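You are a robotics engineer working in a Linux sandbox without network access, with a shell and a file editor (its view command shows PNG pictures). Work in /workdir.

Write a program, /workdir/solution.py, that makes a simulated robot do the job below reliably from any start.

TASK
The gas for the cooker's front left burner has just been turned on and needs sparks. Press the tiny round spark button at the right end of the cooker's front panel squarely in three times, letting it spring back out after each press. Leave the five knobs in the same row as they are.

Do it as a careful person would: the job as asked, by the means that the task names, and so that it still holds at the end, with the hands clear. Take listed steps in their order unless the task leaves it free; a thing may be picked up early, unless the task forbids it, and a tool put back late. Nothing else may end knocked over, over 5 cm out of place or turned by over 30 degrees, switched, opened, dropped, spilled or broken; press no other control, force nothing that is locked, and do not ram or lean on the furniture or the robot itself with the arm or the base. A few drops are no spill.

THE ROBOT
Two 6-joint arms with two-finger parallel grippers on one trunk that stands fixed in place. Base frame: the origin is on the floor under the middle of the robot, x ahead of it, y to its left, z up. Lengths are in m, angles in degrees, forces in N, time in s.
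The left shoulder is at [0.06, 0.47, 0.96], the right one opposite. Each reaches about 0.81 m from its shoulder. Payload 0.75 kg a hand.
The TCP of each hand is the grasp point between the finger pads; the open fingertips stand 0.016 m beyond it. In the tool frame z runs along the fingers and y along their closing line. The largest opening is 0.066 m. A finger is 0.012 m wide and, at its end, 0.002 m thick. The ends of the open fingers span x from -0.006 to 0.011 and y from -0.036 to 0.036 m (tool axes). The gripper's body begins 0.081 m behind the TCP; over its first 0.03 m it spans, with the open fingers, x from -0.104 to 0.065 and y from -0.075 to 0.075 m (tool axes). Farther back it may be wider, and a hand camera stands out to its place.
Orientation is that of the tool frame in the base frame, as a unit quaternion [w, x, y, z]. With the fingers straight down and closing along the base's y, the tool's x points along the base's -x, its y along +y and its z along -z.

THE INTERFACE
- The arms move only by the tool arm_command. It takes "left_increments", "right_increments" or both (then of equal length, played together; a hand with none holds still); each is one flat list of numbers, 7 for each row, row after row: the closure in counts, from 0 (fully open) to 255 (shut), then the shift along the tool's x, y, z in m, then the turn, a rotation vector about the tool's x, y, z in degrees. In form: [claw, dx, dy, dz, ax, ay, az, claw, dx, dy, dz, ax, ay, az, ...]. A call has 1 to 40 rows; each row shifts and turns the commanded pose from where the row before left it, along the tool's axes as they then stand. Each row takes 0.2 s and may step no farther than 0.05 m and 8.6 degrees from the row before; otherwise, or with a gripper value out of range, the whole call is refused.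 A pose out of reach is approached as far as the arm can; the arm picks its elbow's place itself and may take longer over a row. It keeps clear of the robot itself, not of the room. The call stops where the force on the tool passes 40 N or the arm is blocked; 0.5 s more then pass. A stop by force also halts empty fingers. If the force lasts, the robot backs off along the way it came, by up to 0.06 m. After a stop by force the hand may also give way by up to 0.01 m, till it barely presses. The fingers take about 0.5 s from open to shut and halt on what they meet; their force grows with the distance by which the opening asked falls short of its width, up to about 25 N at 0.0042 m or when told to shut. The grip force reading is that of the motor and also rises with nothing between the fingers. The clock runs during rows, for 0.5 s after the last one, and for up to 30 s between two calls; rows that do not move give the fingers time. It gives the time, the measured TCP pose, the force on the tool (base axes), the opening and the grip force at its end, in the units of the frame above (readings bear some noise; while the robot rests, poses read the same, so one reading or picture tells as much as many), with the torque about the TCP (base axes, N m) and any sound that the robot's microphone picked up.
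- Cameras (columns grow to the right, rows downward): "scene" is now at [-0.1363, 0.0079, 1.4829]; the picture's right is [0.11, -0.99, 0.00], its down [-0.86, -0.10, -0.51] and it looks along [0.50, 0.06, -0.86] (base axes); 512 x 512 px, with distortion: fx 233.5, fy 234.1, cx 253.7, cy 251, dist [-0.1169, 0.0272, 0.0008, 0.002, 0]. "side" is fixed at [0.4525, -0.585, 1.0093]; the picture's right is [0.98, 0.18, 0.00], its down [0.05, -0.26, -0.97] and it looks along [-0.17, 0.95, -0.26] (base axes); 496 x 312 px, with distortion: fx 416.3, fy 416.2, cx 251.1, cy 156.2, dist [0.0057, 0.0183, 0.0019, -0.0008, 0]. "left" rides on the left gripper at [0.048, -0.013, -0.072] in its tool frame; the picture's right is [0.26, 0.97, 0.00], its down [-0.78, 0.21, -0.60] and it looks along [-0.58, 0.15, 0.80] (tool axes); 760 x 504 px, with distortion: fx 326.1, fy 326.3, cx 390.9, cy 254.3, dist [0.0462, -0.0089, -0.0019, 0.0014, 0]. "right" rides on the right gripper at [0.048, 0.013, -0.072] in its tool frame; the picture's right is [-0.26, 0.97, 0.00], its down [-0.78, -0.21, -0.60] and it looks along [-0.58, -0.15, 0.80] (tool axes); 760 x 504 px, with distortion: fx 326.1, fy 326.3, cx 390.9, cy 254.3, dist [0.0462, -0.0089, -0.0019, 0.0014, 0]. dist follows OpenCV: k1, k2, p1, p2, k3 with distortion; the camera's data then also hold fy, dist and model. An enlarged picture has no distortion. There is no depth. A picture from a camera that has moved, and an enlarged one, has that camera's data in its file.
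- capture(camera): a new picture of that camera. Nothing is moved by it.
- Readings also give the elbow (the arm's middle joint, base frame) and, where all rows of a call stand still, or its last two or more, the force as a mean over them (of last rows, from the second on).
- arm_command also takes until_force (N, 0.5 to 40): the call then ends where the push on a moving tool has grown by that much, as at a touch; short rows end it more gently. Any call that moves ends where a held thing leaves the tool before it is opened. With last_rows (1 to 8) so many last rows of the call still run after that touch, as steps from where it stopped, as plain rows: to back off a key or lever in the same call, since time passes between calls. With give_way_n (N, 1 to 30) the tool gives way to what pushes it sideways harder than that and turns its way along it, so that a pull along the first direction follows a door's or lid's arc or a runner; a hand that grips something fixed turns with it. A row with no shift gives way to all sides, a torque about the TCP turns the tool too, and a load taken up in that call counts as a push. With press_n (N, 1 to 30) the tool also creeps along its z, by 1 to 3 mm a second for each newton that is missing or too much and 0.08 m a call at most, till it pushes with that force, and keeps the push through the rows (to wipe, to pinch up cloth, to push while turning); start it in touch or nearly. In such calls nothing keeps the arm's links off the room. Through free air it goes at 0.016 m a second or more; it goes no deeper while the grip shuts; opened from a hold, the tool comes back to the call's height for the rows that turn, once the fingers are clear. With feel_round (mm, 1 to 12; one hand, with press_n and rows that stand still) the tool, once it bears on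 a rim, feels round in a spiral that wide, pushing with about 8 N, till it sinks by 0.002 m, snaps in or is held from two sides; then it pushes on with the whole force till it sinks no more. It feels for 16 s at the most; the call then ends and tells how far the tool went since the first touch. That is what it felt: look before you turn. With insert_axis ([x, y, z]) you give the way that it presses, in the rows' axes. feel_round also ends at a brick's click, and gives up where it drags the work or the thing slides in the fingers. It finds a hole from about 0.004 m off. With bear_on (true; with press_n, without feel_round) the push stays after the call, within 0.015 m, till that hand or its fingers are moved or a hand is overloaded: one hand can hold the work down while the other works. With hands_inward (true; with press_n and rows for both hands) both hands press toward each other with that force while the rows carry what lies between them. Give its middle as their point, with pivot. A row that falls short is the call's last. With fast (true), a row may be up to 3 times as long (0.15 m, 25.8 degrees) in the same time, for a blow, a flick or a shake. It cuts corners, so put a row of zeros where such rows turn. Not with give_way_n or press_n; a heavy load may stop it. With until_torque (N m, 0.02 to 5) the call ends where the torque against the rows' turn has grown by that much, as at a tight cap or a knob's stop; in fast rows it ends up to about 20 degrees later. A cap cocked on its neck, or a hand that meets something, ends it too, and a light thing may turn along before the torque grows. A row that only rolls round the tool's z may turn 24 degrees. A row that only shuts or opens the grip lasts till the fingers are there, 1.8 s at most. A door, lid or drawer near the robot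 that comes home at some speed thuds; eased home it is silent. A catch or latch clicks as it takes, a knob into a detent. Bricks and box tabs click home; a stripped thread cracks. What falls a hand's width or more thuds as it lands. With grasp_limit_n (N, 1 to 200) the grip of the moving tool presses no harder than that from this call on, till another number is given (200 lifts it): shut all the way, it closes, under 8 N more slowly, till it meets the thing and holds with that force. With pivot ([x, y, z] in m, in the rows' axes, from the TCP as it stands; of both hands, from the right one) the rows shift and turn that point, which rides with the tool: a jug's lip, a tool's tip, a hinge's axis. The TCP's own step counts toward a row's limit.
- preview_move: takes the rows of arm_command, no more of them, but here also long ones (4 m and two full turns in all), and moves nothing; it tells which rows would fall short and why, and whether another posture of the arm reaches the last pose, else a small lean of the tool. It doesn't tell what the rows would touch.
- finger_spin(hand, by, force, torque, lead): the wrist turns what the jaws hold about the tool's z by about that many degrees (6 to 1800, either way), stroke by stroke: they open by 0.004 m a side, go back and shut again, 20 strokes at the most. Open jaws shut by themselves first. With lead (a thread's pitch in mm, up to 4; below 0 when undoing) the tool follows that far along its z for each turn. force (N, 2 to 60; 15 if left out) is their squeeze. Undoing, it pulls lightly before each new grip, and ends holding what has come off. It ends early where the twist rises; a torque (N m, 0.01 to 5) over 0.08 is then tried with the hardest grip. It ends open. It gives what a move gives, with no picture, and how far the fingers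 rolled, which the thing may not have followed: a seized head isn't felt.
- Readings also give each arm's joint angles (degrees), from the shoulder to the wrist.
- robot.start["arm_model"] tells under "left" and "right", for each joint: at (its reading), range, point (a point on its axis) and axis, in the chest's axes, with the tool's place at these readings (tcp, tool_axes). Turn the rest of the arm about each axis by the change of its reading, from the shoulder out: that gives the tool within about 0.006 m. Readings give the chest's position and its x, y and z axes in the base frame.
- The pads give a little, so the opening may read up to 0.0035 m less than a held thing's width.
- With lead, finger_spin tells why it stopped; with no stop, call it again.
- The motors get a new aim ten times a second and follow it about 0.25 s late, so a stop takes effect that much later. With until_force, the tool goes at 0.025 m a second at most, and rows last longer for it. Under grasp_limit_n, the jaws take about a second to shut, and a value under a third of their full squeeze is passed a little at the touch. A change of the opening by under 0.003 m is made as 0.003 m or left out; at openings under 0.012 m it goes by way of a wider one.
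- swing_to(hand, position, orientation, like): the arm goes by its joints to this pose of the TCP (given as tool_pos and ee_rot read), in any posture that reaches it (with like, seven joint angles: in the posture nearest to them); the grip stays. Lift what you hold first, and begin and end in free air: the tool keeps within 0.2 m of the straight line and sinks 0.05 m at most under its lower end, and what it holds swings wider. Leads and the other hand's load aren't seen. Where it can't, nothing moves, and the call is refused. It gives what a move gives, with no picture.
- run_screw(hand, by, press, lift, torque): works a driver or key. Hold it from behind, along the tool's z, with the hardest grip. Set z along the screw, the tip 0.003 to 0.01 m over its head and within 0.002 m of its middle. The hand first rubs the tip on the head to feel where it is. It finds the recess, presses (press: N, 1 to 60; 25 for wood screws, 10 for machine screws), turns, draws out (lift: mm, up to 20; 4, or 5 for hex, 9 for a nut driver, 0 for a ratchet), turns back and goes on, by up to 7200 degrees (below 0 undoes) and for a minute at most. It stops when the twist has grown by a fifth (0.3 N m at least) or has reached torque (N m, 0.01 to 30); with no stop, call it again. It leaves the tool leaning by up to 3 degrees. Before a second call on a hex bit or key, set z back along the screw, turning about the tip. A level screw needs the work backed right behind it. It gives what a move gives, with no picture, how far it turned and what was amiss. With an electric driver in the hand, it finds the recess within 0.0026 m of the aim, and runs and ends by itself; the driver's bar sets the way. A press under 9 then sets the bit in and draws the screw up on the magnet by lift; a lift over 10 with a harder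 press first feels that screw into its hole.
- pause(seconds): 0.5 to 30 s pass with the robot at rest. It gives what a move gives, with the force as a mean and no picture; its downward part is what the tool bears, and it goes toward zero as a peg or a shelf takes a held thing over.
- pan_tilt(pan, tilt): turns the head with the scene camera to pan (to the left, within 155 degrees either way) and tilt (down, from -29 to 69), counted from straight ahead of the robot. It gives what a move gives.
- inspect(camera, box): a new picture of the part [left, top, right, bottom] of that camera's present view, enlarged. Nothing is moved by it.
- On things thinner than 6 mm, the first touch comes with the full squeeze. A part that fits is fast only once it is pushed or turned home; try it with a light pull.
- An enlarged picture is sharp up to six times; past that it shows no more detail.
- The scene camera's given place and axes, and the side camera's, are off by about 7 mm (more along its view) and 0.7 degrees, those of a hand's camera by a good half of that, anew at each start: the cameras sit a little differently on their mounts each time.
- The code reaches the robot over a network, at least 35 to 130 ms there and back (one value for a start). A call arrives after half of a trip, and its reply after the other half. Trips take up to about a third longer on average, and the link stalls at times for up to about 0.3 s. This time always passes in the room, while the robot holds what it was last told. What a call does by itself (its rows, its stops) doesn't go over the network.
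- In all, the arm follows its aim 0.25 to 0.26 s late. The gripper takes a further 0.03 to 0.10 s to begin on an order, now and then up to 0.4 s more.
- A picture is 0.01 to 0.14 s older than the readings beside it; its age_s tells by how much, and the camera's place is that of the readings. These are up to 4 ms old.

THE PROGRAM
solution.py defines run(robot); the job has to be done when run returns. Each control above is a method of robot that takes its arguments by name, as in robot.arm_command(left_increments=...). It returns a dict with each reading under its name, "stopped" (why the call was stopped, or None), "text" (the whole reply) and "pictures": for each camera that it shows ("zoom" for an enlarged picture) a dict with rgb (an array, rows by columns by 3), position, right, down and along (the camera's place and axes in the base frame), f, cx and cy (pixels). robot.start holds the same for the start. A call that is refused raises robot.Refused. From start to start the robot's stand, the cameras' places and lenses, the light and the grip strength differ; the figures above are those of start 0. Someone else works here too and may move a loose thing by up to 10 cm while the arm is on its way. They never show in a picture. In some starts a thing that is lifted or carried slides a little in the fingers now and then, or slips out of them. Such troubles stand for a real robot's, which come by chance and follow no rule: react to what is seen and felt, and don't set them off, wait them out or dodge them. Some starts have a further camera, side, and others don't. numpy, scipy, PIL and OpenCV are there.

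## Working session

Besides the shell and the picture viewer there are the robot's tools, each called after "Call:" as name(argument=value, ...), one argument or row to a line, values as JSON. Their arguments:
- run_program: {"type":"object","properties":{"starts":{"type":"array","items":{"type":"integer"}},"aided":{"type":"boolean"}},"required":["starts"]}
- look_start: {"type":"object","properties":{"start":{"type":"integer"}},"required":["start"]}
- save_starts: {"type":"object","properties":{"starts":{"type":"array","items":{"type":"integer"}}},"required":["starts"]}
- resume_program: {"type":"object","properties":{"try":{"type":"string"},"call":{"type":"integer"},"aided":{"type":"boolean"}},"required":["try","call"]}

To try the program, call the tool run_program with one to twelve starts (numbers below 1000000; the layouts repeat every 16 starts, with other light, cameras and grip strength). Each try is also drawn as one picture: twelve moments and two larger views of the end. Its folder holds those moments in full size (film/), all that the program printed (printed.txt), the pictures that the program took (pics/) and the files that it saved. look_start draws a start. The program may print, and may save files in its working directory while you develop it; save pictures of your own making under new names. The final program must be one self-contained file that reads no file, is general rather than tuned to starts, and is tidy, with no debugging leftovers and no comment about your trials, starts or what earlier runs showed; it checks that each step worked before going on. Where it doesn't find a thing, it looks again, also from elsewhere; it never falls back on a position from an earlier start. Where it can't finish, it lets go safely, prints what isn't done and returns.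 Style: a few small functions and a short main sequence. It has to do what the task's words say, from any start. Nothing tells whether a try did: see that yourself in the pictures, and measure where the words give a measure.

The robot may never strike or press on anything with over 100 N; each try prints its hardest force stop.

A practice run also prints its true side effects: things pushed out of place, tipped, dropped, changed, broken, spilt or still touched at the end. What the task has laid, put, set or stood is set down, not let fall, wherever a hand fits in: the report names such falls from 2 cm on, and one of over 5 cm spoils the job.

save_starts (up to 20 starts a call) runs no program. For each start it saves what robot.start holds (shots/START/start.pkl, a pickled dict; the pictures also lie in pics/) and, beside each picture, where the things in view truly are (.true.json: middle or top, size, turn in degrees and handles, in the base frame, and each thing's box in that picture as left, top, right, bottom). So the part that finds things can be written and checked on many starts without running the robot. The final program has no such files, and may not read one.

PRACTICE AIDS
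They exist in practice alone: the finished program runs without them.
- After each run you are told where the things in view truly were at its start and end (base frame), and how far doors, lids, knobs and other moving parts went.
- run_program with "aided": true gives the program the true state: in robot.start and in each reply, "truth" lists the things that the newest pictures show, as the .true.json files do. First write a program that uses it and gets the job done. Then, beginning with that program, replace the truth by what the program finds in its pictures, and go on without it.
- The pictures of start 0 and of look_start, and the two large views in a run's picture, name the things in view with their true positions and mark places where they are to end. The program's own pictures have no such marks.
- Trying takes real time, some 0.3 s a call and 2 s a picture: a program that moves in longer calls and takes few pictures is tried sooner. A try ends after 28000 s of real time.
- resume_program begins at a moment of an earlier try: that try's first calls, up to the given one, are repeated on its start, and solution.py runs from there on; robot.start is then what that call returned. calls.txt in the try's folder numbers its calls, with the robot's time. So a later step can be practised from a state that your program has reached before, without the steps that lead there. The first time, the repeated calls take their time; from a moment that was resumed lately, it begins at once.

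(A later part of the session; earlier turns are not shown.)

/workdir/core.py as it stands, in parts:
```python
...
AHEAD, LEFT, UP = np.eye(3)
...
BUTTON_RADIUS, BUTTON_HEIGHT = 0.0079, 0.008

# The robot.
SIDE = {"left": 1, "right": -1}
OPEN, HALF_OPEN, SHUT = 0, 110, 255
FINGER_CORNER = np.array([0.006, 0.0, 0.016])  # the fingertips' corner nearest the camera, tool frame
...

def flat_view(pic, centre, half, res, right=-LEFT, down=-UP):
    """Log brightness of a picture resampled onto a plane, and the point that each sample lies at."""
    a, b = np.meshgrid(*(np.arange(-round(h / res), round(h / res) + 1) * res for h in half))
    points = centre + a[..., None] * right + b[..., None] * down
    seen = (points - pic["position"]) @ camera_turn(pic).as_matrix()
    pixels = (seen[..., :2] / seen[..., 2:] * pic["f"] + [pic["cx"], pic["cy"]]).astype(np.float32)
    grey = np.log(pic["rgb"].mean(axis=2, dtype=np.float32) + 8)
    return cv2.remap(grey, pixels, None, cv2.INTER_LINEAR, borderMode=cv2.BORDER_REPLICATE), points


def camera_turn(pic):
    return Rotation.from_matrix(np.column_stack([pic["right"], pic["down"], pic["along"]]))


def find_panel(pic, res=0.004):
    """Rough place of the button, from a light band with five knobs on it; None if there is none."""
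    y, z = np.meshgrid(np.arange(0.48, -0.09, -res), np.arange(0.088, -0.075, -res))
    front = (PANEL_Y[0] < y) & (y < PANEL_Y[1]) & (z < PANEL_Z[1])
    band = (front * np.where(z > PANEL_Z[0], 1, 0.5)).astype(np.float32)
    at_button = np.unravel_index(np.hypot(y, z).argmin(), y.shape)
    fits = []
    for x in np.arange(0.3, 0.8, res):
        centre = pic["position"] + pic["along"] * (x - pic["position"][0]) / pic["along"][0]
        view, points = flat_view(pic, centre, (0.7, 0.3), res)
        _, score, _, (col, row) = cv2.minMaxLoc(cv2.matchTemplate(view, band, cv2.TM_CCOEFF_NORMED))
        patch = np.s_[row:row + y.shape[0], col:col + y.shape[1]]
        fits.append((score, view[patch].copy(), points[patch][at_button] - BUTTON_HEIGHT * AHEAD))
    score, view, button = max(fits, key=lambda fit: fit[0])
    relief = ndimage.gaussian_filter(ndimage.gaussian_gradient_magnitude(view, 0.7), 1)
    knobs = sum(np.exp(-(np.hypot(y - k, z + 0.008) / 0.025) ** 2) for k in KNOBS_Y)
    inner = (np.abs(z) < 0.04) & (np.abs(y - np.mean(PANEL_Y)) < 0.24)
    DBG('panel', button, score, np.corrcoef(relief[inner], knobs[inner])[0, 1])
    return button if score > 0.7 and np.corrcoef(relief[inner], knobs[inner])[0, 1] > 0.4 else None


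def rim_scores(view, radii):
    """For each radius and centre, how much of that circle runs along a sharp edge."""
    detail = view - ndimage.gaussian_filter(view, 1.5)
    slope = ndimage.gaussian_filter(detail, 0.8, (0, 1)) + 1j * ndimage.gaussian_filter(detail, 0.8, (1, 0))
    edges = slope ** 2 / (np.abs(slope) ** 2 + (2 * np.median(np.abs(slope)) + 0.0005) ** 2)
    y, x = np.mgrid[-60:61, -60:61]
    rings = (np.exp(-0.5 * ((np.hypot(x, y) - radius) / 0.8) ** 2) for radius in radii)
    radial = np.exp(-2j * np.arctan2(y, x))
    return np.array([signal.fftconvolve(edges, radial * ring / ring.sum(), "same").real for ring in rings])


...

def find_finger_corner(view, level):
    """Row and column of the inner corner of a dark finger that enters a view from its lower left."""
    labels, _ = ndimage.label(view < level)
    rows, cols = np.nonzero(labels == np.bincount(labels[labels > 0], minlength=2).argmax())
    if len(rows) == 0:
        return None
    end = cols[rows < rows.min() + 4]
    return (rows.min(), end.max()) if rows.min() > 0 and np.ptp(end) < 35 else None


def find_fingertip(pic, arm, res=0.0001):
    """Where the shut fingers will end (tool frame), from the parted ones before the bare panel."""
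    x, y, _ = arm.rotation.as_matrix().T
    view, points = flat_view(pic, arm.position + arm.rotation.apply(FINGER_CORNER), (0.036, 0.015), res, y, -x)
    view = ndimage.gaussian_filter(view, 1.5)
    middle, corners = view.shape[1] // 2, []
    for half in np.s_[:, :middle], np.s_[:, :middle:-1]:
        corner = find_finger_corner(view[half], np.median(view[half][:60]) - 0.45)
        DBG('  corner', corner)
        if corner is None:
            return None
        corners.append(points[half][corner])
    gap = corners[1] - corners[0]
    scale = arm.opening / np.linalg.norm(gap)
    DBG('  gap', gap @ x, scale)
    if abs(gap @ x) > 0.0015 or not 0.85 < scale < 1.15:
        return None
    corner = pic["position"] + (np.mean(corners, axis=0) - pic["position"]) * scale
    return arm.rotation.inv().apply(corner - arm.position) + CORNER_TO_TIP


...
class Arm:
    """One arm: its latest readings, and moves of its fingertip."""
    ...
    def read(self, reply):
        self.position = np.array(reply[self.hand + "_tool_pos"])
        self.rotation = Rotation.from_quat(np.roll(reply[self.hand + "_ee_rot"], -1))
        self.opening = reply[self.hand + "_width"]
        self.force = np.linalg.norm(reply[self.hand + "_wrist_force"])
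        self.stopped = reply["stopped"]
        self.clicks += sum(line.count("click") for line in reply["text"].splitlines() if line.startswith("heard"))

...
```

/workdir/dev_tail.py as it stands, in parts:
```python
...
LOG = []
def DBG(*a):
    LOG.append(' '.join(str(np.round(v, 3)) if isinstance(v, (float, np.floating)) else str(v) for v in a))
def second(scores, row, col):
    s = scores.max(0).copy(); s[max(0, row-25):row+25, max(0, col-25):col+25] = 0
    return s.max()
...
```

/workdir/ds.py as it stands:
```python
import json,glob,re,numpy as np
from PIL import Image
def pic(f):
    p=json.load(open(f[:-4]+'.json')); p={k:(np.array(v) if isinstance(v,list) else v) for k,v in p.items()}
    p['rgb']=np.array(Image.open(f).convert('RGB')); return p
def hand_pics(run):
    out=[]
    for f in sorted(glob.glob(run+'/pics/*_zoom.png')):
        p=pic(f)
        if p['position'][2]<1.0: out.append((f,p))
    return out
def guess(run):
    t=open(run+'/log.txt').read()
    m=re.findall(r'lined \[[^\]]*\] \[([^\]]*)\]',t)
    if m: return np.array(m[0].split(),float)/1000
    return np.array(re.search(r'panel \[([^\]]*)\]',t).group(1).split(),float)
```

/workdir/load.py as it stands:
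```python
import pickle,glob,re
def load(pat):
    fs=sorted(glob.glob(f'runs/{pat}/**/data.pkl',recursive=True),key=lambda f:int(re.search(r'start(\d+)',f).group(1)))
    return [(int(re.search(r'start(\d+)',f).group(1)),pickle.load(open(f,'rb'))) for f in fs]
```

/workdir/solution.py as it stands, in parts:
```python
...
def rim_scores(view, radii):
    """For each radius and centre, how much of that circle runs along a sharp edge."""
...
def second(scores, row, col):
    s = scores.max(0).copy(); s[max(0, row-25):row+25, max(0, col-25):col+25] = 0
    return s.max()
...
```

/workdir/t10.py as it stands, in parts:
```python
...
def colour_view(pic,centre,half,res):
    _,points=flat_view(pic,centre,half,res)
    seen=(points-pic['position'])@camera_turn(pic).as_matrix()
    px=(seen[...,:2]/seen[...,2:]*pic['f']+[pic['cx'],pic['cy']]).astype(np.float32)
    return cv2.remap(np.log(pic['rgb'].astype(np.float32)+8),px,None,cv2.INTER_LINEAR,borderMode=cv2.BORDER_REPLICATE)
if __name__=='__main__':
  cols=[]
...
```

View /workdir/pics/a.png

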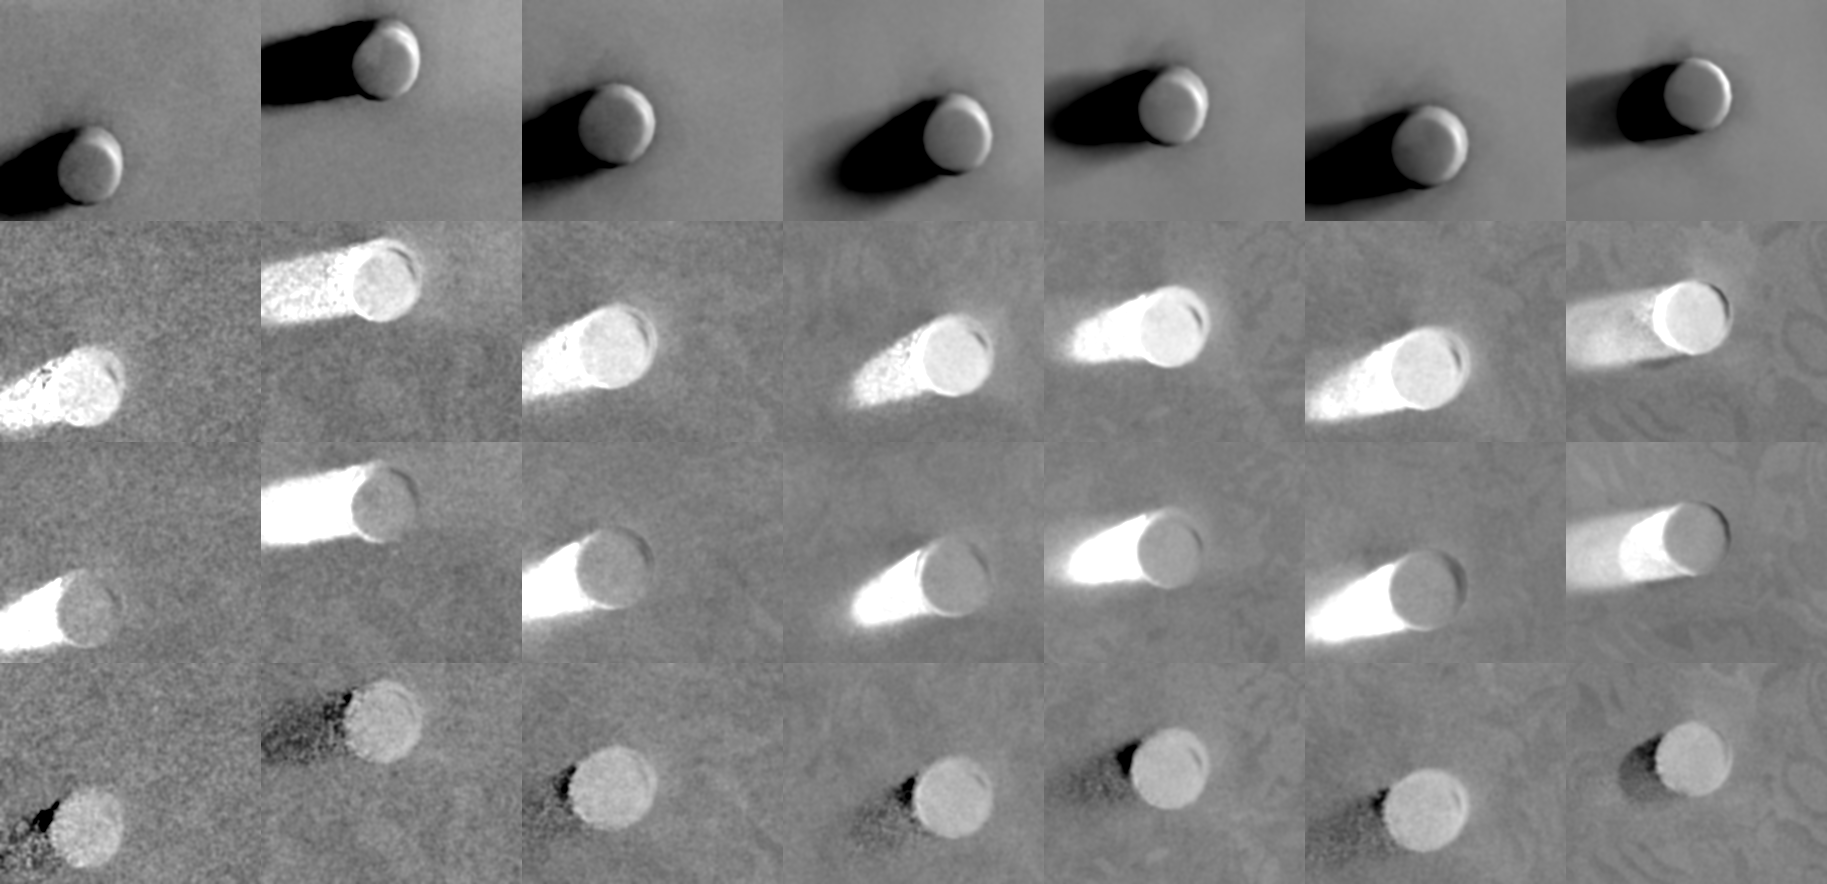

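```bash
cd /workdir && cat > t11.py <<'E'
from solution import *; from ds import *; from t10 import colour_view; import t7, sys
from multiprocessing import Pool
radii=np.arange(27,54)
def tint_scores(v,sg=2.0,k=2,floor=0.001,w=1.0):
    t=v@np.array([-1,2,-1],np.float32)
    s=ndimage.gaussian_filter(t,sg,(0,1))+1j*ndimage.gaussian_filter(t,sg,(1,0))
    s/=np.abs(s)+k*np.median(np.abs(s))+floor
    y,x=np.mgrid[-60:61,-60:61]
    out=[]
    for r in radii:
        ring=np.exp(-0.5*((np.hypot(x,y)-r)/w)**2)
        out.append(signal.fftconvolve(s,ring/ring.sum()*np.exp(-1j*np.arctan2(y,x)),'same').real)
    return np.array(out)
def peak(S,frac):
    k,r,c=np.unravel_index(S.argmax(),S.shape)
    return S.max(),second(S,r,c),np.average(radii,weights=np.clip(S[:,r,c]-frac*S.max(),0,None)),r,c
def noisy(p,s):
    q=dict(p); rng=np.random.default_rng(0); q['rgb']=np.clip(p['rgb']*0.8+rng.normal(0,s,p['rgb'].shape),0,255).astype(np.uint8); return q
def job(c):
    n,p,g,reach=c
    v=colour_view(p,g,(reach,reach),0.0002)
    a=peak(rim_scores(v.mean(2),radii),0.8); b=peak(tint_scores(v),0.7)
    d=peak(tint_scores(colour_view(noisy(p,6),g,(reach,reach),0.0002)),0.7)
    return f'{n:22s} rim {a[0]:.2f}/{a[1]:.2f} r{a[2]:.1f} | tint {b[0]:.2f}/{b[1]:.2f} r{b[2]:.1f} d{b[3]-a[3]},{b[4]-a[4]} | noisy {d[0]:.2f}/{d[1]:.2f} r{d[2]:.1f} d{d[3]-b[3]},{d[4]-b[4]}'
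if __name__=='__main__':
    C=[]
    for run in sorted(glob.glob('runs/00[67]_*')):
        P=hand_pics(run); g=guess(run)
        for j in (0,2,4) if len(P)>4 else range(4):
            C.append((P[j][0].replace('runs/','').replace('/pics','')[:-9],P[j][1],g,0.055 if j==0 or len(P)==4 else 0.035))
    C+=[(n,p,b,0.055) for n,p,b in t7.cases if n[0]=='3']
    with Pool(4) as pool: print('\n'.join(pool.map(job,C)))
E
nproc; time python t11.py
```

```text
2
006_start0/011         rim 0.66/0.31 r39.7 | tint 0.70/0.29 r41.6 d1,-2 | noisy 0.25/0.23 r28.0 d10,-23
006_start0/014         rim 0.76/0.21 r39.1 | tint 0.74/0.30 r39.6 d0,0 | noisy 0.32/0.19 r39.1 d0,-1
006_start0/031         rim 0.67/0.33 r39.2 | tint 0.69/0.26 r39.3 d0,1 | noisy 0.25/0.22 r41.0 d2,0
006_start1/011         rim 0.62/0.32 r40.3 | tint 0.68/0.27 r40.2 d1,1 | noisy 0.25/0.21 r35.0 d3,-6
006_start1/014         rim 0.58/0.25 r38.8 | tint 0.66/0.28 r39.4 d1,0 | noisy 0.26/0.22 r37.8 d2,-3
006_start1/022         rim 0.71/0.36 r37.4 | tint 0.68/0.31 r38.5 d1,1 | noisy 0.29/0.23 r37.0 d1,-2
006_start2/011         rim 0.59/0.23 r40.6 | tint 0.64/0.22 r40.9 d1,1 | noisy 0.23/0.21 r27.8 d-23,-75
006_start2/014         rim 0.60/0.29 r39.8 | tint 0.62/0.26 r39.9 d2,0 | noisy 0.27/0.21 r39.5 d0,0
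006_start2/024         rim 0.67/0.32 r37.5 | tint 0.63/0.25 r37.9 d0,0 | noisy 0.27/0.24 r39.0 d-2,2
006_start3/011         rim 0.76/0.36 r37.5 | tint 0.62/0.29 r36.4 d1,-2 | noisy 0.27/0.25 r36.1 d0,0
006_start3/014         rim 0.76/0.29 r37.7 | tint 0.66/0.24 r36.5 d1,-1 | noisy 0.34/0.21 r36.9 d0,0
006_start3/023         rim 0.78/0.37 r37.4 | tint 0.61/0.30 r36.5 d1,-1 | noisy 0.27/0.26 r27.3 d-24,107
007_start10/011        rim 0.38/0.37 r27.6 | tint 0.48/0.25 r37.1 d311,60 | noisy 0.27/0.27 r28.3 d-311,-16
007_start10/013        rim 0.38/0.36 r35.3 | tint 0.43/0.31 r37.0 d-4,0 | noisy 0.39/0.30 r27.4 d-159,290
007_start10/016        rim 0.28/0.27 r35.8 | tint 0.40/0.25 r36.8 d0,-1 | noisy 0.27/0.24 r27.3 d-142,-210
007_start10/018        rim 0.36/0.33 r36.3 | tint 0.42/0.28 r36.6 d0,0 | noisy 0.25/0.24 r27.2 d-317,-19
007_start4/011         rim 0.60/0.16 r41.7 | tint 0.60/0.23 r42.7 d-1,0 | noisy 0.23/0.22 r29.3 d21,-88
007_start4/014         rim 0.72/0.29 r39.7 | tint 0.67/0.21 r39.8 d0,0 | noisy 0.36/0.20 r40.0 d0,1
007_start4/025         rim 0.69/0.32 r39.5 | tint 0.61/0.23 r40.1 d1,-1 | noisy 0.30/0.21 r41.5 d1,1
007_start5/011         rim 0.65/0.15 r39.6 | tint 0.69/0.23 r40.2 d0,0 | noisy 0.28/0.22 r39.7 d1,-1
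007_start5/014         rim 0.66/0.25 r37.1 | tint 0.68/0.22 r38.8 d2,-4 | noisy 0.31/0.20 r39.5 d-1,1
007_start5/022         rim 0.70/0.35 r39.3 | tint 0.63/0.35 r39.6 d0,1 | noisy 0.27/0.25 r45.1 d4,6
007_start6/011         rim 0.69/0.34 r38.3 | tint 0.70/0.38 r39.5 d0,-1 | noisy 0.29/0.25 r38.9 d0,0
007_start6/014         rim 0.70/0.32 r38.2 | tint 0.73/0.26 r38.8 d-1,0 | noisy 0.29/0.21 r37.4 d1,-1
007_start6/025         rim 0.69/0.34 r39.5 | tint 0.69/0.26 r40.1 d2,1 | noisy 0.25/0.22 r41.2 d0,-1
007_start7/011         rim 0.70/0.29 r39.8 | tint 0.67/0.24 r40.2 d0,1 | noisy 0.27/0.22 r39.9 d0,0
007_start7/014         rim 0.78/0.22 r39.6 | tint 0.67/0.28 r39.9 d-1,1 | noisy 0.31/0.21 r41.8 d4,0
007_start7/025         rim 0.68/0.36 r39.5 | tint 0.60/0.32 r39.8 d0,0 | noisy 0.26/0.26 r27.4 d-14,107
007_start9/011         rim 0.56/0.33 r37.0 | tint 0.53/0.27 r40.1 d-5,2 | noisy 0.29/0.28 r27.5 d282,-174
007_start9/014         rim 0.50/0.29 r37.9 | tint 0.54/0.25 r39.6 d-4,1 | noisy 0.25/0.21 r38.8 d-1,0
007_start9/025         rim 0.63/0.33 r39.6 | tint 0.52/0.23 r39.3 d1,0 | noisy 0.25/0.23 r27.3 d-21,105
3z2                    rim 0.33/0.31 r38.4 | tint 0.39/0.36 r40.1 d-2,-1 | noisy 0.32/0.29 r37.6 d-236,-183
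3z3                    rim 0.76/0.38 r41.5 | tint 0.61/0.39 r40.2 d1,-2 | noisy 0.28/0.27 r31.5 d-255,188
3z4                    rim 0.65/0.36 r34.8 | tint 0.58/0.32 r36.0 d-1,1 | noisy 0.29/0.27 r27.2 d-228,-105
3z5                    rim 0.32/0.31 r51.8 | tint 0.41/0.34 r30.8 d-385,4 | noisy 0.29/0.28 r39.1 d-95,99
3z6                    rim 0.70/0.38 r41.0 | tint 0.66/0.40 r41.5 d0,1 | noisy 0.31/0.30 r27.4 d-173,-367
3z7                    rim 0.75/0.33 r38.9 | tint 0.67/0.37 r39.6 d-1,1 | noisy 0.30/0.29 r29.7 d-305,-46
3z8                    rim 0.71/0.46 r37.2 | tint 0.57/0.34 r38.6 d-1,1 | noisy 0.32/0.30 r28.6 d-253,-23
3z9                    rim 0.65/0.47 r44.9 | tint 0.46/0.34 r43.7 d2,-1 | noisy 0.29/0.28 r29.0 d-200,25
3z10                   rim 0.54/0.29 r36.0 | tint 0.49/0.39 r36.5 d-1,0 | noisy 0.32/0.32 r28.4 d-282,16
3z11                   rim 0.45/0.34 r37.8 | tint 0.39/0.39 r30.0 d-187,39 | noisy 0.30/0.29 r30.0 d-33,-314
3z12                   rim 0.68/0.29 r41.8 | tint 0.58/0.37 r42.8 d-1,1 | noisy 0.30/0.29 r28.0 d-253,-165
3z13                   rim 0.74/0.33 r42.3 | tint 0.58/0.38 r43.3 d0,1 | noisy 0.32/0.29 r29.9 d-254,125
real	0m31.292s
user	0m49.552s
sys	0m6.129s
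```

```bash
cd /workdir && cat > t12.py <<'E'
from solution import *; from ds import *; from t10 import colour_view; import t7, sys, pickle, os
from t11 import noisy
radii=np.arange(27,54)
def disc_scores(v,mode,sg=2.5,pad=14):
    v=cv2.GaussianBlur(v,(0,0),sg)
    v=v-np.median(v,axis=(0,1))
    t=v@np.array([-1,2,-1],np.float32)
    if mode=='lin': t=np.exp(v)@np.array([-1,2,-1],np.float32)
    if mode=='fade': t=t*np.clip(np.exp(v.mean(2))/0.7,0,1)**2
    if mode=='clip': t=np.clip(t*np.clip(np.exp(v.mean(2))/0.7,0,1)**2,-0.02,0.15)
    out=[]
    for r in radii:
        n=r+pad; y,x=np.mgrid[-n:n+1,-n:n+1]
        T=cv2.GaussianBlur(np.clip(r+0.5-np.hypot(x,y),0,1).astype(np.float32),(0,0),sg)
        out.append(np.pad(cv2.matchTemplate(t.astype(np.float32),T,cv2.TM_CCOEFF_NORMED),n))
    return np.array(out)
def peak(S,d=0.03):
    k,r,c=np.unravel_index(S.argmax(),S.shape)
    s=S.max(0).copy(); s[max(0,r-50):r+50,max(0,c-50):c+50]=0
    return S.max(),s.max(),np.average(radii,weights=np.clip(S[:,r,c]-S.max()+d,0,None)),r,c
def cases():
    C=[]
    for run in sorted(glob.glob('runs/00[67]_*')):
        P=hand_pics(run); g=guess(run)
        for j in (0,2,4) if len(P)>4 else range(4):
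            C.append((P[j][0].replace('runs/','').replace('/pics','')[:-9],P[j][1],g,0.055 if j==0 or len(P)==4 else 0.035))
    return C+[(n,p,b,0.055) for n,p,b in t7.cases if n[0]=='3']
if __name__=='__main__':
    for n,p,g,reach in cases():
        v=colour_view(p,g,(reach,reach),0.0002); vn=colour_view(noisy(p,6),g,(reach,reach),0.0002)
        S=rim_scores(v.mean(2),radii); a=peak(S,0.2*S.max())
        o=f'{n:16s} r{a[2]:.1f}'
        for mode in ('lin','clip'):
            b=peak(disc_scores(v,mode)); d=peak(disc_scores(vn,mode))
            o+=f' | {b[0]:.2f}/{b[1]:.2f} {b[2]-a[2]:+.1f} d{b[3]-a[3]},{b[4]-a[4]} N {d[0]:.2f}/{d[1]:.2f} {d[2]-b[2]:+.1f} d{d[3]-b[3]},{d[4]-b[4]}'
        print(o)
E
time python t12.py
```

```text
006_start0/011   r39.7 | 0.90/0.70 +0.5 d-1,4 N 0.70/0.36 -0.8 d1,-2 | 0.96/0.70 +0.8 d-1,2 N 0.75/0.36 -0.7 d2,-1
006_start0/014   r39.1 | 0.90/0.64 -0.8 d-1,6 N 0.76/0.40 +0.3 d-2,0 | 0.95/0.64 -0.6 d-1,4 N 0.83/0.38 +0.7 d-1,0
006_start0/031   r39.2 | 0.89/0.67 -2.3 d-3,9 N 0.75/0.37 +0.2 d-1,-2 | 0.92/0.68 -1.6 d-2,6 N 0.80/0.36 +0.1 d-1,0
006_start1/011   r40.3 | 0.93/0.63 -2.1 d0,6 N 0.77/0.37 -0.0 d0,-3 | 0.95/0.63 -1.8 d1,4 N 0.81/0.38 -0.6 d0,-2
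006_start1/014   r38.8 | 0.93/0.62 -1.2 d1,5 N 0.74/0.39 +1.7 d-2,2 | 0.96/0.67 -1.1 d1,3 N 0.77/0.40 +1.7 d-1,2
006_start1/022   r37.4 | 0.92/0.51 -0.9 d-2,7 N 0.82/0.59 +1.3 d1,0 | 0.95/0.52 -0.8 d-1,5 N 0.86/0.59 +0.7 d1,0
006_start2/011   r40.6 | 0.86/0.57 -0.7 d1,10 N 0.65/0.36 -0.3 d0,-2 | 0.93/0.57 +0.3 d1,7 N 0.69/0.37 -0.2 d0,-1
006_start2/014   r39.8 | 0.86/0.46 -0.7 d0,8 N 0.69/0.37 +0.8 d-1,2 | 0.93/0.47 +0.1 d1,5 N 0.74/0.38 +0.5 d-1,1
006_start2/024   r37.5 | 0.87/0.51 -1.1 d-1,10 N 0.73/0.36 +0.7 d-1,0 | 0.93/0.51 -0.1 d0,5 N 0.78/0.37 +1.2 d-2,1
006_start3/011   r37.5 | 0.89/0.62 -1.7 d-2,6 N 0.70/0.51 -0.6 d1,-1 | 0.93/0.63 -1.3 d-1,3 N 0.76/0.51 -0.6 d1,0
006_start3/014   r37.7 | 0.87/0.51 -2.2 d-2,7 N 0.72/0.53 +0.9 d0,-1 | 0.92/0.54 -2.0 d-1,4 N 0.78/0.53 -0.2 d0,-1
006_start3/023   r37.4 | 0.88/0.50 -1.2 d-2,8 N 0.78/0.44 +0.7 d-1,1 | 0.91/0.50 -1.2 d-1,5 N 0.82/0.43 +1.4 d-1,1
007_start10/011  r27.6 | 0.89/0.58 +9.1 d310,67 N 0.73/0.45 -0.9 d0,-2 | 0.93/0.58 +9.6 d310,65 N 0.77/0.41 -1.3 d0,-1
007_start10/013  r35.3 | 0.88/0.48 -0.0 d-4,6 N 0.63/0.55 +1.7 d1,1 | 0.92/0.49 +0.3 d-3,4 N 0.67/0.56 +1.1 d-1,1
007_start10/016  r35.8 | 0.85/0.56 +2.0 d-4,6 N 0.64/0.40 +2.5 d0,1 | 0.89/0.57 +2.4 d-3,3 N 0.66/0.40 +3.1 d-1,3
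007_start10/018  r36.3 | 0.87/0.59 +1.3 d-4,7 N 0.66/0.43 -1.3 d2,-4 | 0.91/0.59 +1.5 d-3,5 N 0.71/0.40 -2.1 d2,-3
007_start4/011   r41.7 | 0.91/0.64 -1.3 d-3,6 N 0.70/0.43 +1.8 d2,-4 | 0.95/0.65 -1.0 d-3,4 N 0.74/0.45 +0.8 d3,-3
007_start4/014   r39.7 | 0.91/0.50 -1.0 d-2,6 N 0.80/0.36 -1.3 d-1,-1 | 0.95/0.50 -1.2 d-1,4 N 0.85/0.36 -0.8 d-1,0
007_start4/025   r39.5 | 0.88/0.53 -1.2 d-4,9 N 0.73/0.33 -0.9 d1,-1 | 0.92/0.53 -1.3 d-3,5 N 0.79/0.33 -0.1 d1,0
007_start5/011   r39.6 | 0.94/0.64 -1.2 d-1,5 N 0.77/0.47 +0.3 d1,-3 | 0.96/0.64 -1.1 d0,3 N 0.81/0.45 +0.1 d1,-1
007_start5/014   r37.1 | 0.94/0.58 +0.7 d0,1 N 0.81/0.37 -0.4 d-1,-1 | 0.96/0.58 +0.7 d1,-1 N 0.85/0.37 -0.5 d-1,0
007_start5/022   r39.3 | 0.92/0.60 -1.0 d-2,5 N 0.81/0.37 +1.7 d0,1 | 0.94/0.53 -1.6 d-1,3 N 0.85/0.35 +1.9 d-1,2
007_start6/011   r38.3 | 0.89/0.64 -0.6 d-1,6 N 0.73/0.36 +0.9 d-1,-3 | 0.94/0.63 +0.4 d0,3 N 0.78/0.48 +0.6 d-1,-1
007_start6/014   r38.2 | 0.90/0.55 -0.9 d-2,7 N 0.76/0.39 +0.5 d0,-2 | 0.95/0.55 +0.0 d-1,4 N 0.81/0.39 -0.0 d-1,-1
007_start6/025   r39.5 | 0.89/0.61 -0.5 d0,9 N 0.72/0.36 +0.5 d-1,-2 | 0.93/0.60 -0.2 d0,6 N 0.78/0.33 +0.4 d-1,-1
007_start7/011   r39.8 | 0.92/0.62 -1.6 d-1,6 N 0.70/0.50 +1.2 d1,-1 | 0.95/0.63 -1.1 d0,3 N 0.76/0.50 +0.7 d0,0
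007_start7/014   r39.6 | 0.88/0.58 -2.0 d-2,7 N 0.76/0.34 +1.4 d0,2 | 0.93/0.58 -1.1 d-1,4 N 0.82/0.35 +1.4 d0,1
007_start7/025   r39.5 | 0.84/0.65 -0.5 d-1,8 N 0.70/0.42 +2.8 d2,-1 | 0.90/0.67 -0.3 d0,4 N 0.77/0.38 +2.1 d1,1
007_start9/011   r37.0 | 0.86/0.54 +0.8 d-6,11 N 0.68/0.44 -0.6 d1,-2 | 0.91/0.54 +2.2 d-5,9 N 0.72/0.44 -0.8 d-1,-2
007_start9/014   r37.9 | 0.87/0.47 +0.3 d-3,7 N 0.71/0.34 +2.0 d-1,3 | 0.91/0.47 +0.9 d-3,5 N 0.74/0.30 +2.1 d-1,3
007_start9/025   r39.6 | 0.86/0.47 -1.6 d0,6 N 0.71/0.40 +1.7 d-1,0 | 0.91/0.47 -1.8 d1,3 N 0.76/0.35 +2.4 d-2,2
3z2              r38.4 | 0.64/0.59 -10.6 d22,26 N 0.56/0.50 -0.6 d0,-1 | 0.61/0.55 -10.5 d23,23 N 0.58/0.49 +1.7 d-1,-18
3z3              r41.5 | 0.91/0.61 +0.1 d-2,7 N 0.82/0.61 +0.1 d1,-3 | 0.94/0.62 +0.5 d-1,5 N 0.85/0.61 -0.4 d1,-2
3z4              r34.8 | 0.72/0.67 -2.4 d-1,7 N 0.70/0.57 +0.2 d0,-1 | 0.52/0.51 +1.0 d-245,-14 N 0.47/0.42 -3.9 d7,5
3z5              r51.8 | 0.60/0.57 -17.6 d-388,2 N 0.58/0.49 +5.8 d332,-198 | 0.60/0.58 -24.4 d-280,73 N 0.57/0.48 +13.2 d225,-270
3z6              r41.0 | 0.91/0.59 -2.3 d-2,9 N 0.79/0.60 +0.7 d-1,-2 | 0.95/0.58 -0.7 d-1,5 N 0.82/0.60 +0.4 d-1,-1
3z7              r38.9 | 0.91/0.63 -1.2 d-2,6 N 0.80/0.59 +0.5 d0,-1 | 0.94/0.64 -0.3 d-1,4 N 0.84/0.59 +0.0 d0,-1
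3z8              r37.2 | 0.88/0.66 +1.5 d-4,8 N 0.79/0.56 -2.0 d0,-1 | 0.92/0.65 +1.8 d-3,5 N 0.82/0.57 -1.5 d1,-1
3z9              r44.9 | 0.85/0.54 -1.8 d-2,10 N 0.73/0.63 +0.8 d0,-3 | 0.89/0.54 -0.9 d-1,7 N 0.77/0.64 -0.7 d1,-4
3z10             r36.0 | 0.91/0.50 -1.5 d-1,5 N 0.78/0.56 +0.7 d0,-1 | 0.94/0.60 -1.1 d-1,3 N 0.83/0.55 +0.8 d0,-1
3z11             r37.8 | 0.74/0.62 -9.3 d18,13 N 0.68/0.58 -0.3 d-1,-1 | 0.78/0.61 -9.7 d19,9 N 0.71/0.58 +0.1 d-2,0
3z12             r41.8 | 0.91/0.60 -0.2 d-2,7 N 0.79/0.58 -0.6 d1,-1 | 0.94/0.62 +0.3 d-1,5 N 0.82/0.58 -0.7 d0,-1
3z13             r42.3 | 0.93/0.58 +0.7 d-2,6 N 0.80/0.62 -0.4 d0,-2 | 0.95/0.61 +0.3 d-1,4 N 0.83/0.63 -0.2 d0,-2
real	0m42.338s
user	0m39.876s
sys	0m2.404s
```

```bash
cd /workdir && cat > t13.py <<'E'
from solution import *; from ds import *; from t10 import colour_view; from load import load
rows=[]
P=[hand_pics('runs/'+r)[1][1] for r in ['007_start9','007_start4','007_start5','007_start6','006_start1','006_start3']]+[hand_pics('runs/007_start10')[1][1]]+[load('005_start1')[0][1][130][0]]
for p in P:
    v=np.log(p['rgb'].astype(np.float32)+8); v=cv2.GaussianBlur(v,(0,0),1); v=v-np.median(v[:200],axis=(0,1))
    a=np.clip(v.mean(2)*120+200,0,255); b=np.clip((2*v[...,0]-v[...,2])*120+200,0,255)
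    t=np.hstack([np.clip(p['rgb']*2.0,0,255),np.dstack([a]*3),np.dstack([b]*3)]).astype(np.uint8)
    rows.append(cv2.resize(t,None,fx=0.42,fy=0.42,interpolation=cv2.INTER_AREA))
Image.fromarray(np.hstack([np.vstack(rows[:4]),np.vstack(rows[4:])])).save('pics/a.png')
E
python t13.py
```

```text
(no output)
```

View /workdir/pics/a.png

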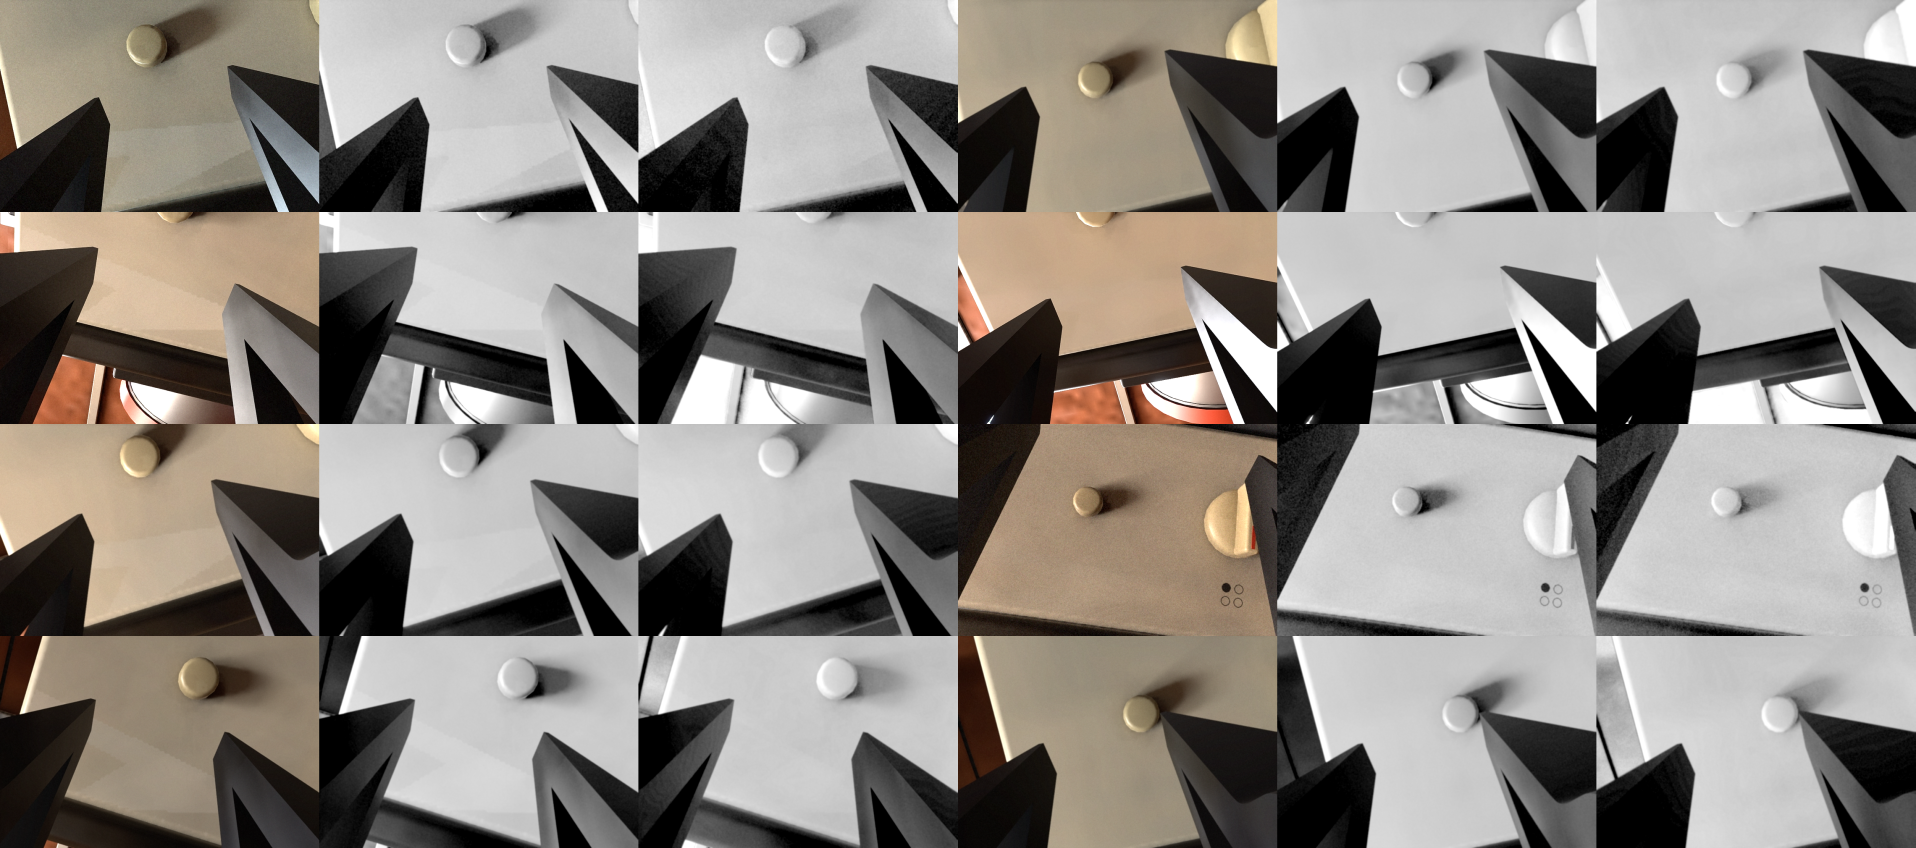

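```bash
cd /workdir && python - <<'E'
s=open('core.py').read()
a=s.index('def flat_view'); b=s.index('def find_panel')
s=s[:a]+'''def camera_turn(pic):
    return Rotation.from_matrix(np.column_stack([pic["right"], pic["down"], pic["along"]]))


def flat_view(pic, centre, half, res, right=-LEFT, down=-UP):
    """Log RGB of a picture resampled onto a plane, and the point that each sample lies at."""
    a, b = np.meshgrid(*(np.arange(-round(h / res), round(h / res) + 1) * res for h in half))
    points = centre + a[..., None] * right + b[..., None] * down
    seen = (points - pic["position"]) @ camera_turn(pic).as_matrix()
    pixels = (seen[..., :2] / seen[..., 2:] * pic["f"] + [pic["cx"], pic["cy"]]).astype(np.float32)
    colour = np.log(pic["rgb"] + np.float32(8))
    return cv2.remap(colour, pixels, None, cv2.INTER_LINEAR, borderMode=cv2.BORDER_REPLICATE), points


def ranged(pic, point, scale):
    """The point on the same line of sight at a multiple of its distance."""
    return pic["position"] + (point - pic["position"]) * scale


'''+s[b:]
s=s.replace('''        view, points = flat_view(pic, centre, (0.7, 0.3), res)
''','''        view, points = flat_view(pic, centre, (0.7, 0.3), res)
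        view = view @ GREY
''')
a=s.index('def rim_scores'); b=s.index('def find_finger_corner')
s=s[:a]+'''def best_circle(scores, radii, spread):
    """Score, centre and interpolated radius of the best fit in a stack of score maps."""
    _, row, col = np.unravel_index(scores.argmax(), scores.shape)
    weights = np.clip(scores[:, row, col] - scores.max() + spread, 0, None)
    return scores.max(), (row, col), np.average(radii, weights=weights)


def find_disc(pic, guess, reach, res=0.0002):
    """Rough place of the button, as a disc that is yellower than the panel; None if there is none."""
    view, points = flat_view(pic, guess, (reach, reach), res)
    view = cv2.GaussianBlur(view - np.median(view, axis=(0, 1)), (0, 0), 3)
    lit = np.clip(np.exp(view @ GREY) / 0.7, 0, 1) ** 2
    tint = np.clip(view @ BUTTON_TINT * lit, -0.02, 0.15)
    radii, scores = np.arange(28, 54, 2), []
    for radius in radii:
        half = radius + 14
        disc = np.clip(0.5 + (radius - np.hypot(*np.mgrid[-half:half + 1, -half:half + 1])) / 6, 0, 1)
        scores.append(np.pad(cv2.matchTemplate(tint, disc.astype(np.float32), cv2.TM_CCOEFF_NORMED), half))
    score, centre, radius = best_circle(np.array(scores), radii, 0.04)
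    DBG('  disc', score, radius, second(np.array(scores), *centre))
    return ranged(pic, points[centre], BUTTON_RADIUS / (radius * res)) if score > 0.77 else None


def find_button(pic, guess, reach, res=0.0002):
    """Middle of the button's face, ranged by the size of its sharp rim; None if it doesn't show."""
    rough = find_disc(pic, guess, reach)
    if rough is None:
        return None
    view, points = flat_view(pic, rough, (0.012, 0.012), res)
    detail = view @ GREY - ndimage.gaussian_filter(view @ GREY, 1.5)
    slope = ndimage.gaussian_filter(detail, 0.8, (0, 1)) + 1j * ndimage.gaussian_filter(detail, 0.8, (1, 0))
    edges = slope ** 2 / (np.abs(slope) ** 2 + (2 * np.median(np.abs(slope)) + 0.0005) ** 2)
    y, x = np.mgrid[-50:51, -50:51]
    radii, scores = round(BUTTON_RADIUS / res) + np.arange(-5, 6), []
    for radius in radii:
        ring = np.exp(-0.5 * ((np.hypot(x, y) - radius) / 0.8) ** 2)
        scores.append(signal.fftconvolve(edges, np.exp(-2j * np.arctan2(y, x)) * ring / ring.sum(), "valid").real)
    score, centre, radius = best_circle(np.array(scores), radii, 0.13)
    DBG('  rim', score, radius, np.array(centre) - 10)
    return ranged(pic, points[50:, 50:][centre], BUTTON_RADIUS / (radius * res)) if score > 0.35 else rough


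'''+s[b:]
s=s.replace('''    view = ndimage.gaussian_filter(view, 1.5)
    middle''','''    view = ndimage.gaussian_filter(view @ PANEL_TINT, 2)
    middle''')
s=s.replace('np.median(view[half][:60]) - 0.45','np.median(view[half][:60]) - 0.4')
s=s.replace('''    corner = pic["position"] + (np.mean(corners, axis=0) - pic["position"]) * scale
''','''    corner = ranged(pic, np.mean(corners, axis=0), scale)
''')
s=s.replace('''# The robot.
''','''# Mixes of log RGB. Shadows hardly show in the tints; one lifts the button, the other sinks the fingers.
GREY = np.float32([1, 1, 1]) / 3
BUTTON_TINT, PANEL_TINT = np.float32([-1, 2, -1]), np.float32([3, 0, -2])

# The robot.
''')
open('core.py','w').write(s)
s=open('dev_tail.py').read()
s=s.replace("s[max(0, row-25):row+25, max(0, col-25):col+25]","s[max(0, row-50):row+50, max(0, col-50):col+50]")
open('dev_tail.py','w').write(s)
E
cat core.py dev_tail.py > solution.py
cat > t14.py <<'E'
from solution import *; import solution, types, pickle, sys, time
from ds import *
from t11 import noisy
def mount(hand):
    st=pickle.load(open('shots/0/start.pkl','rb'))
    return Arm(types.SimpleNamespace(start=st),hand)
for run in sorted(sum((glob.glob('runs/'+a) for a in sys.argv[1:]),[])):
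    P=hand_pics(run); g=guess(run); hand='left' if g[1]>0.005 and 'lined' not in open(run+'/log.txt').read() else ('left' if ' l [' in open(run+'/log.txt').read().split('panel')[1] else 'right')
    arm=mount(hand); arm.opening=0.038
    bs=[];ts=[];sc=[]
    for j,(f,p) in enumerate(P):
        solution.LOG.clear()
        if j!=1 or len(P)==4:
            b=find_button(p,g,0.055 if j==0 or len(P)==4 else 0.035)
            bs.append('None' if b is None else '%.1f'%(b[0]*1000)); sc.append('/'.join(l.split()[1][:4] for l in solution.LOG))
        if j>0 and len(P)>4:
            arm.rotation=camera_turn(p)*arm.mount_turn.inv(); arm.position=p['position']-arm.rotation.apply(arm.mount)
            t=find_fingertip(p,arm); ts.append('None' if t is None else ','.join('%.1f'%v for v in t*1000))
    print(run[5:],' '.join(bs),'|',' '.join(sc),'\n     ',' '.join(ts))
E
time python t14.py '006_*' '007_*'; python - <<'E'
from solution import *; import solution,time
from load import *
for i,d in load('003_*'):
    t=time.time(); b=find_panel(d['scene']['pictures']['zoom']); print(i,solution.LOG.pop(),d['b'],round(time.time()-t,1))
E
```

```text
006_start0 542.5 546.3 550.8 545.6 548.6 547.9 549.2 | 0.95/0.62 0.94/0.74 0.91/0.65 0.91/0.64 0.91/0.63 0.92/0.67 0.92/0.69 
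      -2.3,-3.9,20.7 -2.3,-3.9,20.7 -2.4,-4.0,20.9 -2.5,-4.0,21.4 None -2.4,-4.0,21.2 None
006_start1 470.0 476.8 480.2 478.7 477.6 478.5 478.2 477.8 | 0.94/0.57 0.94/0.55 0.95/0.66 0.94/0.67 0.94/0.63 0.93/0.63 0.94/0.64 0.93/0.67 
      4.7,-3.5,11.8 4.6,-3.5,12.0 4.5,-3.5,12.0 4.6,-3.5,12.0 4.5,-3.5,12.2 4.3,-3.8,12.9 4.5,-3.5,12.2 4.5,-3.5,12.2
006_start2 472.8 476.2 484.3 483.3 482.7 482.6 | 0.92/0.56 0.92/0.58 0.93/0.65 0.92/0.63 0.92/0.63 0.93/0.63 
      0.6,-0.3,20.9 0.5,-0.2,21.2 0.5,-0.2,21.2 0.4,-0.2,21.4 0.5,-0.2,21.2 0.5,-0.2,21.2
006_start3 521.7 520.3 518.6 519.0 519.4 519.0 | 0.91/0.74 0.91/0.78 0.89/0.72 0.90/0.76 0.89/0.73 0.90/0.72 
      -0.0,0.3,18.4 -0.1,0.3,18.4 0.0,0.3,18.1 0.1,0.3,17.9 -0.1,0.3,18.4 0.1,0.3,17.9
007_start10 475.7 483.6 468.7 472.7 | 0.92/0.33 0.92/0.39 0.89/0.26 0.90/0.33 
      
007_start4 536.8 547.0 547.5 547.0 546.9 547.2 | 0.94/0.55 0.93/0.70 0.92/0.63 0.91/0.67 0.90/0.71 0.91/0.67 
      4.7,-0.9,16.5 4.8,-1.0,16.2 4.7,-1.0,16.7 4.6,-1.0,16.9 4.6,-1.1,16.9 4.6,-1.0,16.9
007_start5 489.9 496.4 495.9 492.9 493.3 493.5 | 0.95/0.60 0.95/0.63 0.95/0.67 0.93/0.68 0.94/0.66 0.94/0.66 
      0.3,-1.7,18.4 0.3,-1.7,18.4 0.3,-1.7,18.4 0.2,-1.7,18.4 0.4,-1.7,18.1 0.4,-1.7,18.1
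007_start6 476.8 476.2 473.5 471.6 472.0 471.6 | 0.93/0.65 0.94/0.65 0.94/0.72 0.92/0.66 0.93/0.65 0.93/0.63 
      -3.7,-0.8,17.2 -3.9,-0.8,17.4 -3.8,-0.8,17.2 -3.8,-0.8,17.4 -3.8,-0.8,17.4 -3.8,-0.8,17.4
007_start7 526.1 527.9 528.4 527.9 527.8 527.5 | 0.94/0.68 0.92/0.73 0.90/0.66 0.88/0.66 0.90/0.66 0.90/0.63 
      -0.7,-2.5,15.1 -0.4,-2.5,14.4 -0.6,-2.6,14.9 -0.6,-2.6,14.9 -0.6,-2.6,14.8 -0.4,-2.5,14.6
007_start9 466.9 463.8 459.8 458.3 458.1 458.7 | 0.90/0.53 0.91/0.48 0.92/0.56 0.90/0.62 0.90/0.62 0.89/0.65 
      -3.7,0.9,17.7 -3.7,0.9,17.4 -3.9,1.0,17.9 -3.7,0.9,17.4 -3.8,0.8,17.7 -3.7,0.8,17.4
2 panel [0.464 0.044 0.719] 0.887 0.608 [0.475 0.042 0.715] 0.8
3 panel [ 0.532 -0.056  0.706] 0.846 0.693 [ 0.525 -0.058  0.715] 0.8
4 panel [0.52  0.048 0.724] 0.863 0.644 [0.525 0.042 0.715] 0.8
5 panel [ 0.48  -0.012  0.713] 0.882 0.652 [ 0.475 -0.008  0.715] 0.8
6 panel [0.492 0.033 0.687] 0.75 0.344 [0.475 0.042 0.715] 0.8
7 panel [ 0.52  -0.069  0.71 ] 0.862 0.675 [ 0.525 -0.058  0.715] 0.8
8 panel [0.54  0.041 0.704] 0.769 0.498 [0.525 0.042 0.715] 0.8
9 panel [0.452 0.003 0.734] 0.779 0.656 [ 0.475 -0.008  0.715] 0.8
10 panel [0.476 0.043 0.71 ] 0.796 0.478 [0.475 0.042 0.715] 0.8
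11 panel [ 0.516 -0.069  0.728] 0.854 0.72 [ 0.525 -0.058  0.715] 0.8
12 panel [0.476 0.04  0.692] 0.781 0.593 [0.475 0.042 0.715] 0.8
13 panel [ 0.524 -0.061  0.72 ] 0.768 0.706 [ 0.525 -0.058  0.715] 0.8
real	0m7.166s
user	0m7.248s
sys	0m0.231s
```

```bash
cd /workdir && cat > t15.py <<'E'
import sys; sys.argv=sys.argv[:1]
from t14 import *
arm=mount('left'); arm.opening=0.038
P=hand_pics('runs/006_start0'); T=[]
for j in (1,5,7):
    p=P[j][1]; solution.LOG.clear()
    arm.rotation=camera_turn(p)*arm.mount_turn.inv(); arm.position=p['position']-arm.rotation.apply(arm.mount)
    print(find_fingertip(p,arm),solution.LOG)
    x,y,_=arm.rotation.as_matrix().T
    v,_=flat_view(p,arm.position+arm.rotation.apply(FINGER_CORNER),(0.036,0.015),0.0001,y,-x)
    t=ndimage.gaussian_filter(v@PANEL_TINT,2); t-=np.median(t[:60])
    T.append(np.hstack([np.clip(np.exp(v)*2,0,255),np.dstack([np.clip(t*150+200,0,255)]*2+[(t>-0.4)*np.clip(t*150+200,0,255)])]))
Image.fromarray(np.vstack(T).astype(np.uint8)).save('pics/a.png')
E
python t15.py
```

```text
[-0.002 -0.004  0.021] ['  corner (np.int64(132), np.int64(136))', '  corner (np.int64(132), np.int64(223))', '  gap 0.0 1.053']
None ['  corner (np.int64(132), np.int64(136))', '  corner (np.int64(113), np.int64(359))', '  gap 0.002 1.683']
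None ['  corner (np.int64(132), np.int64(136))', '  corner (np.int64(112), np.int64(209))', '  gap 0.002 1.012']
```

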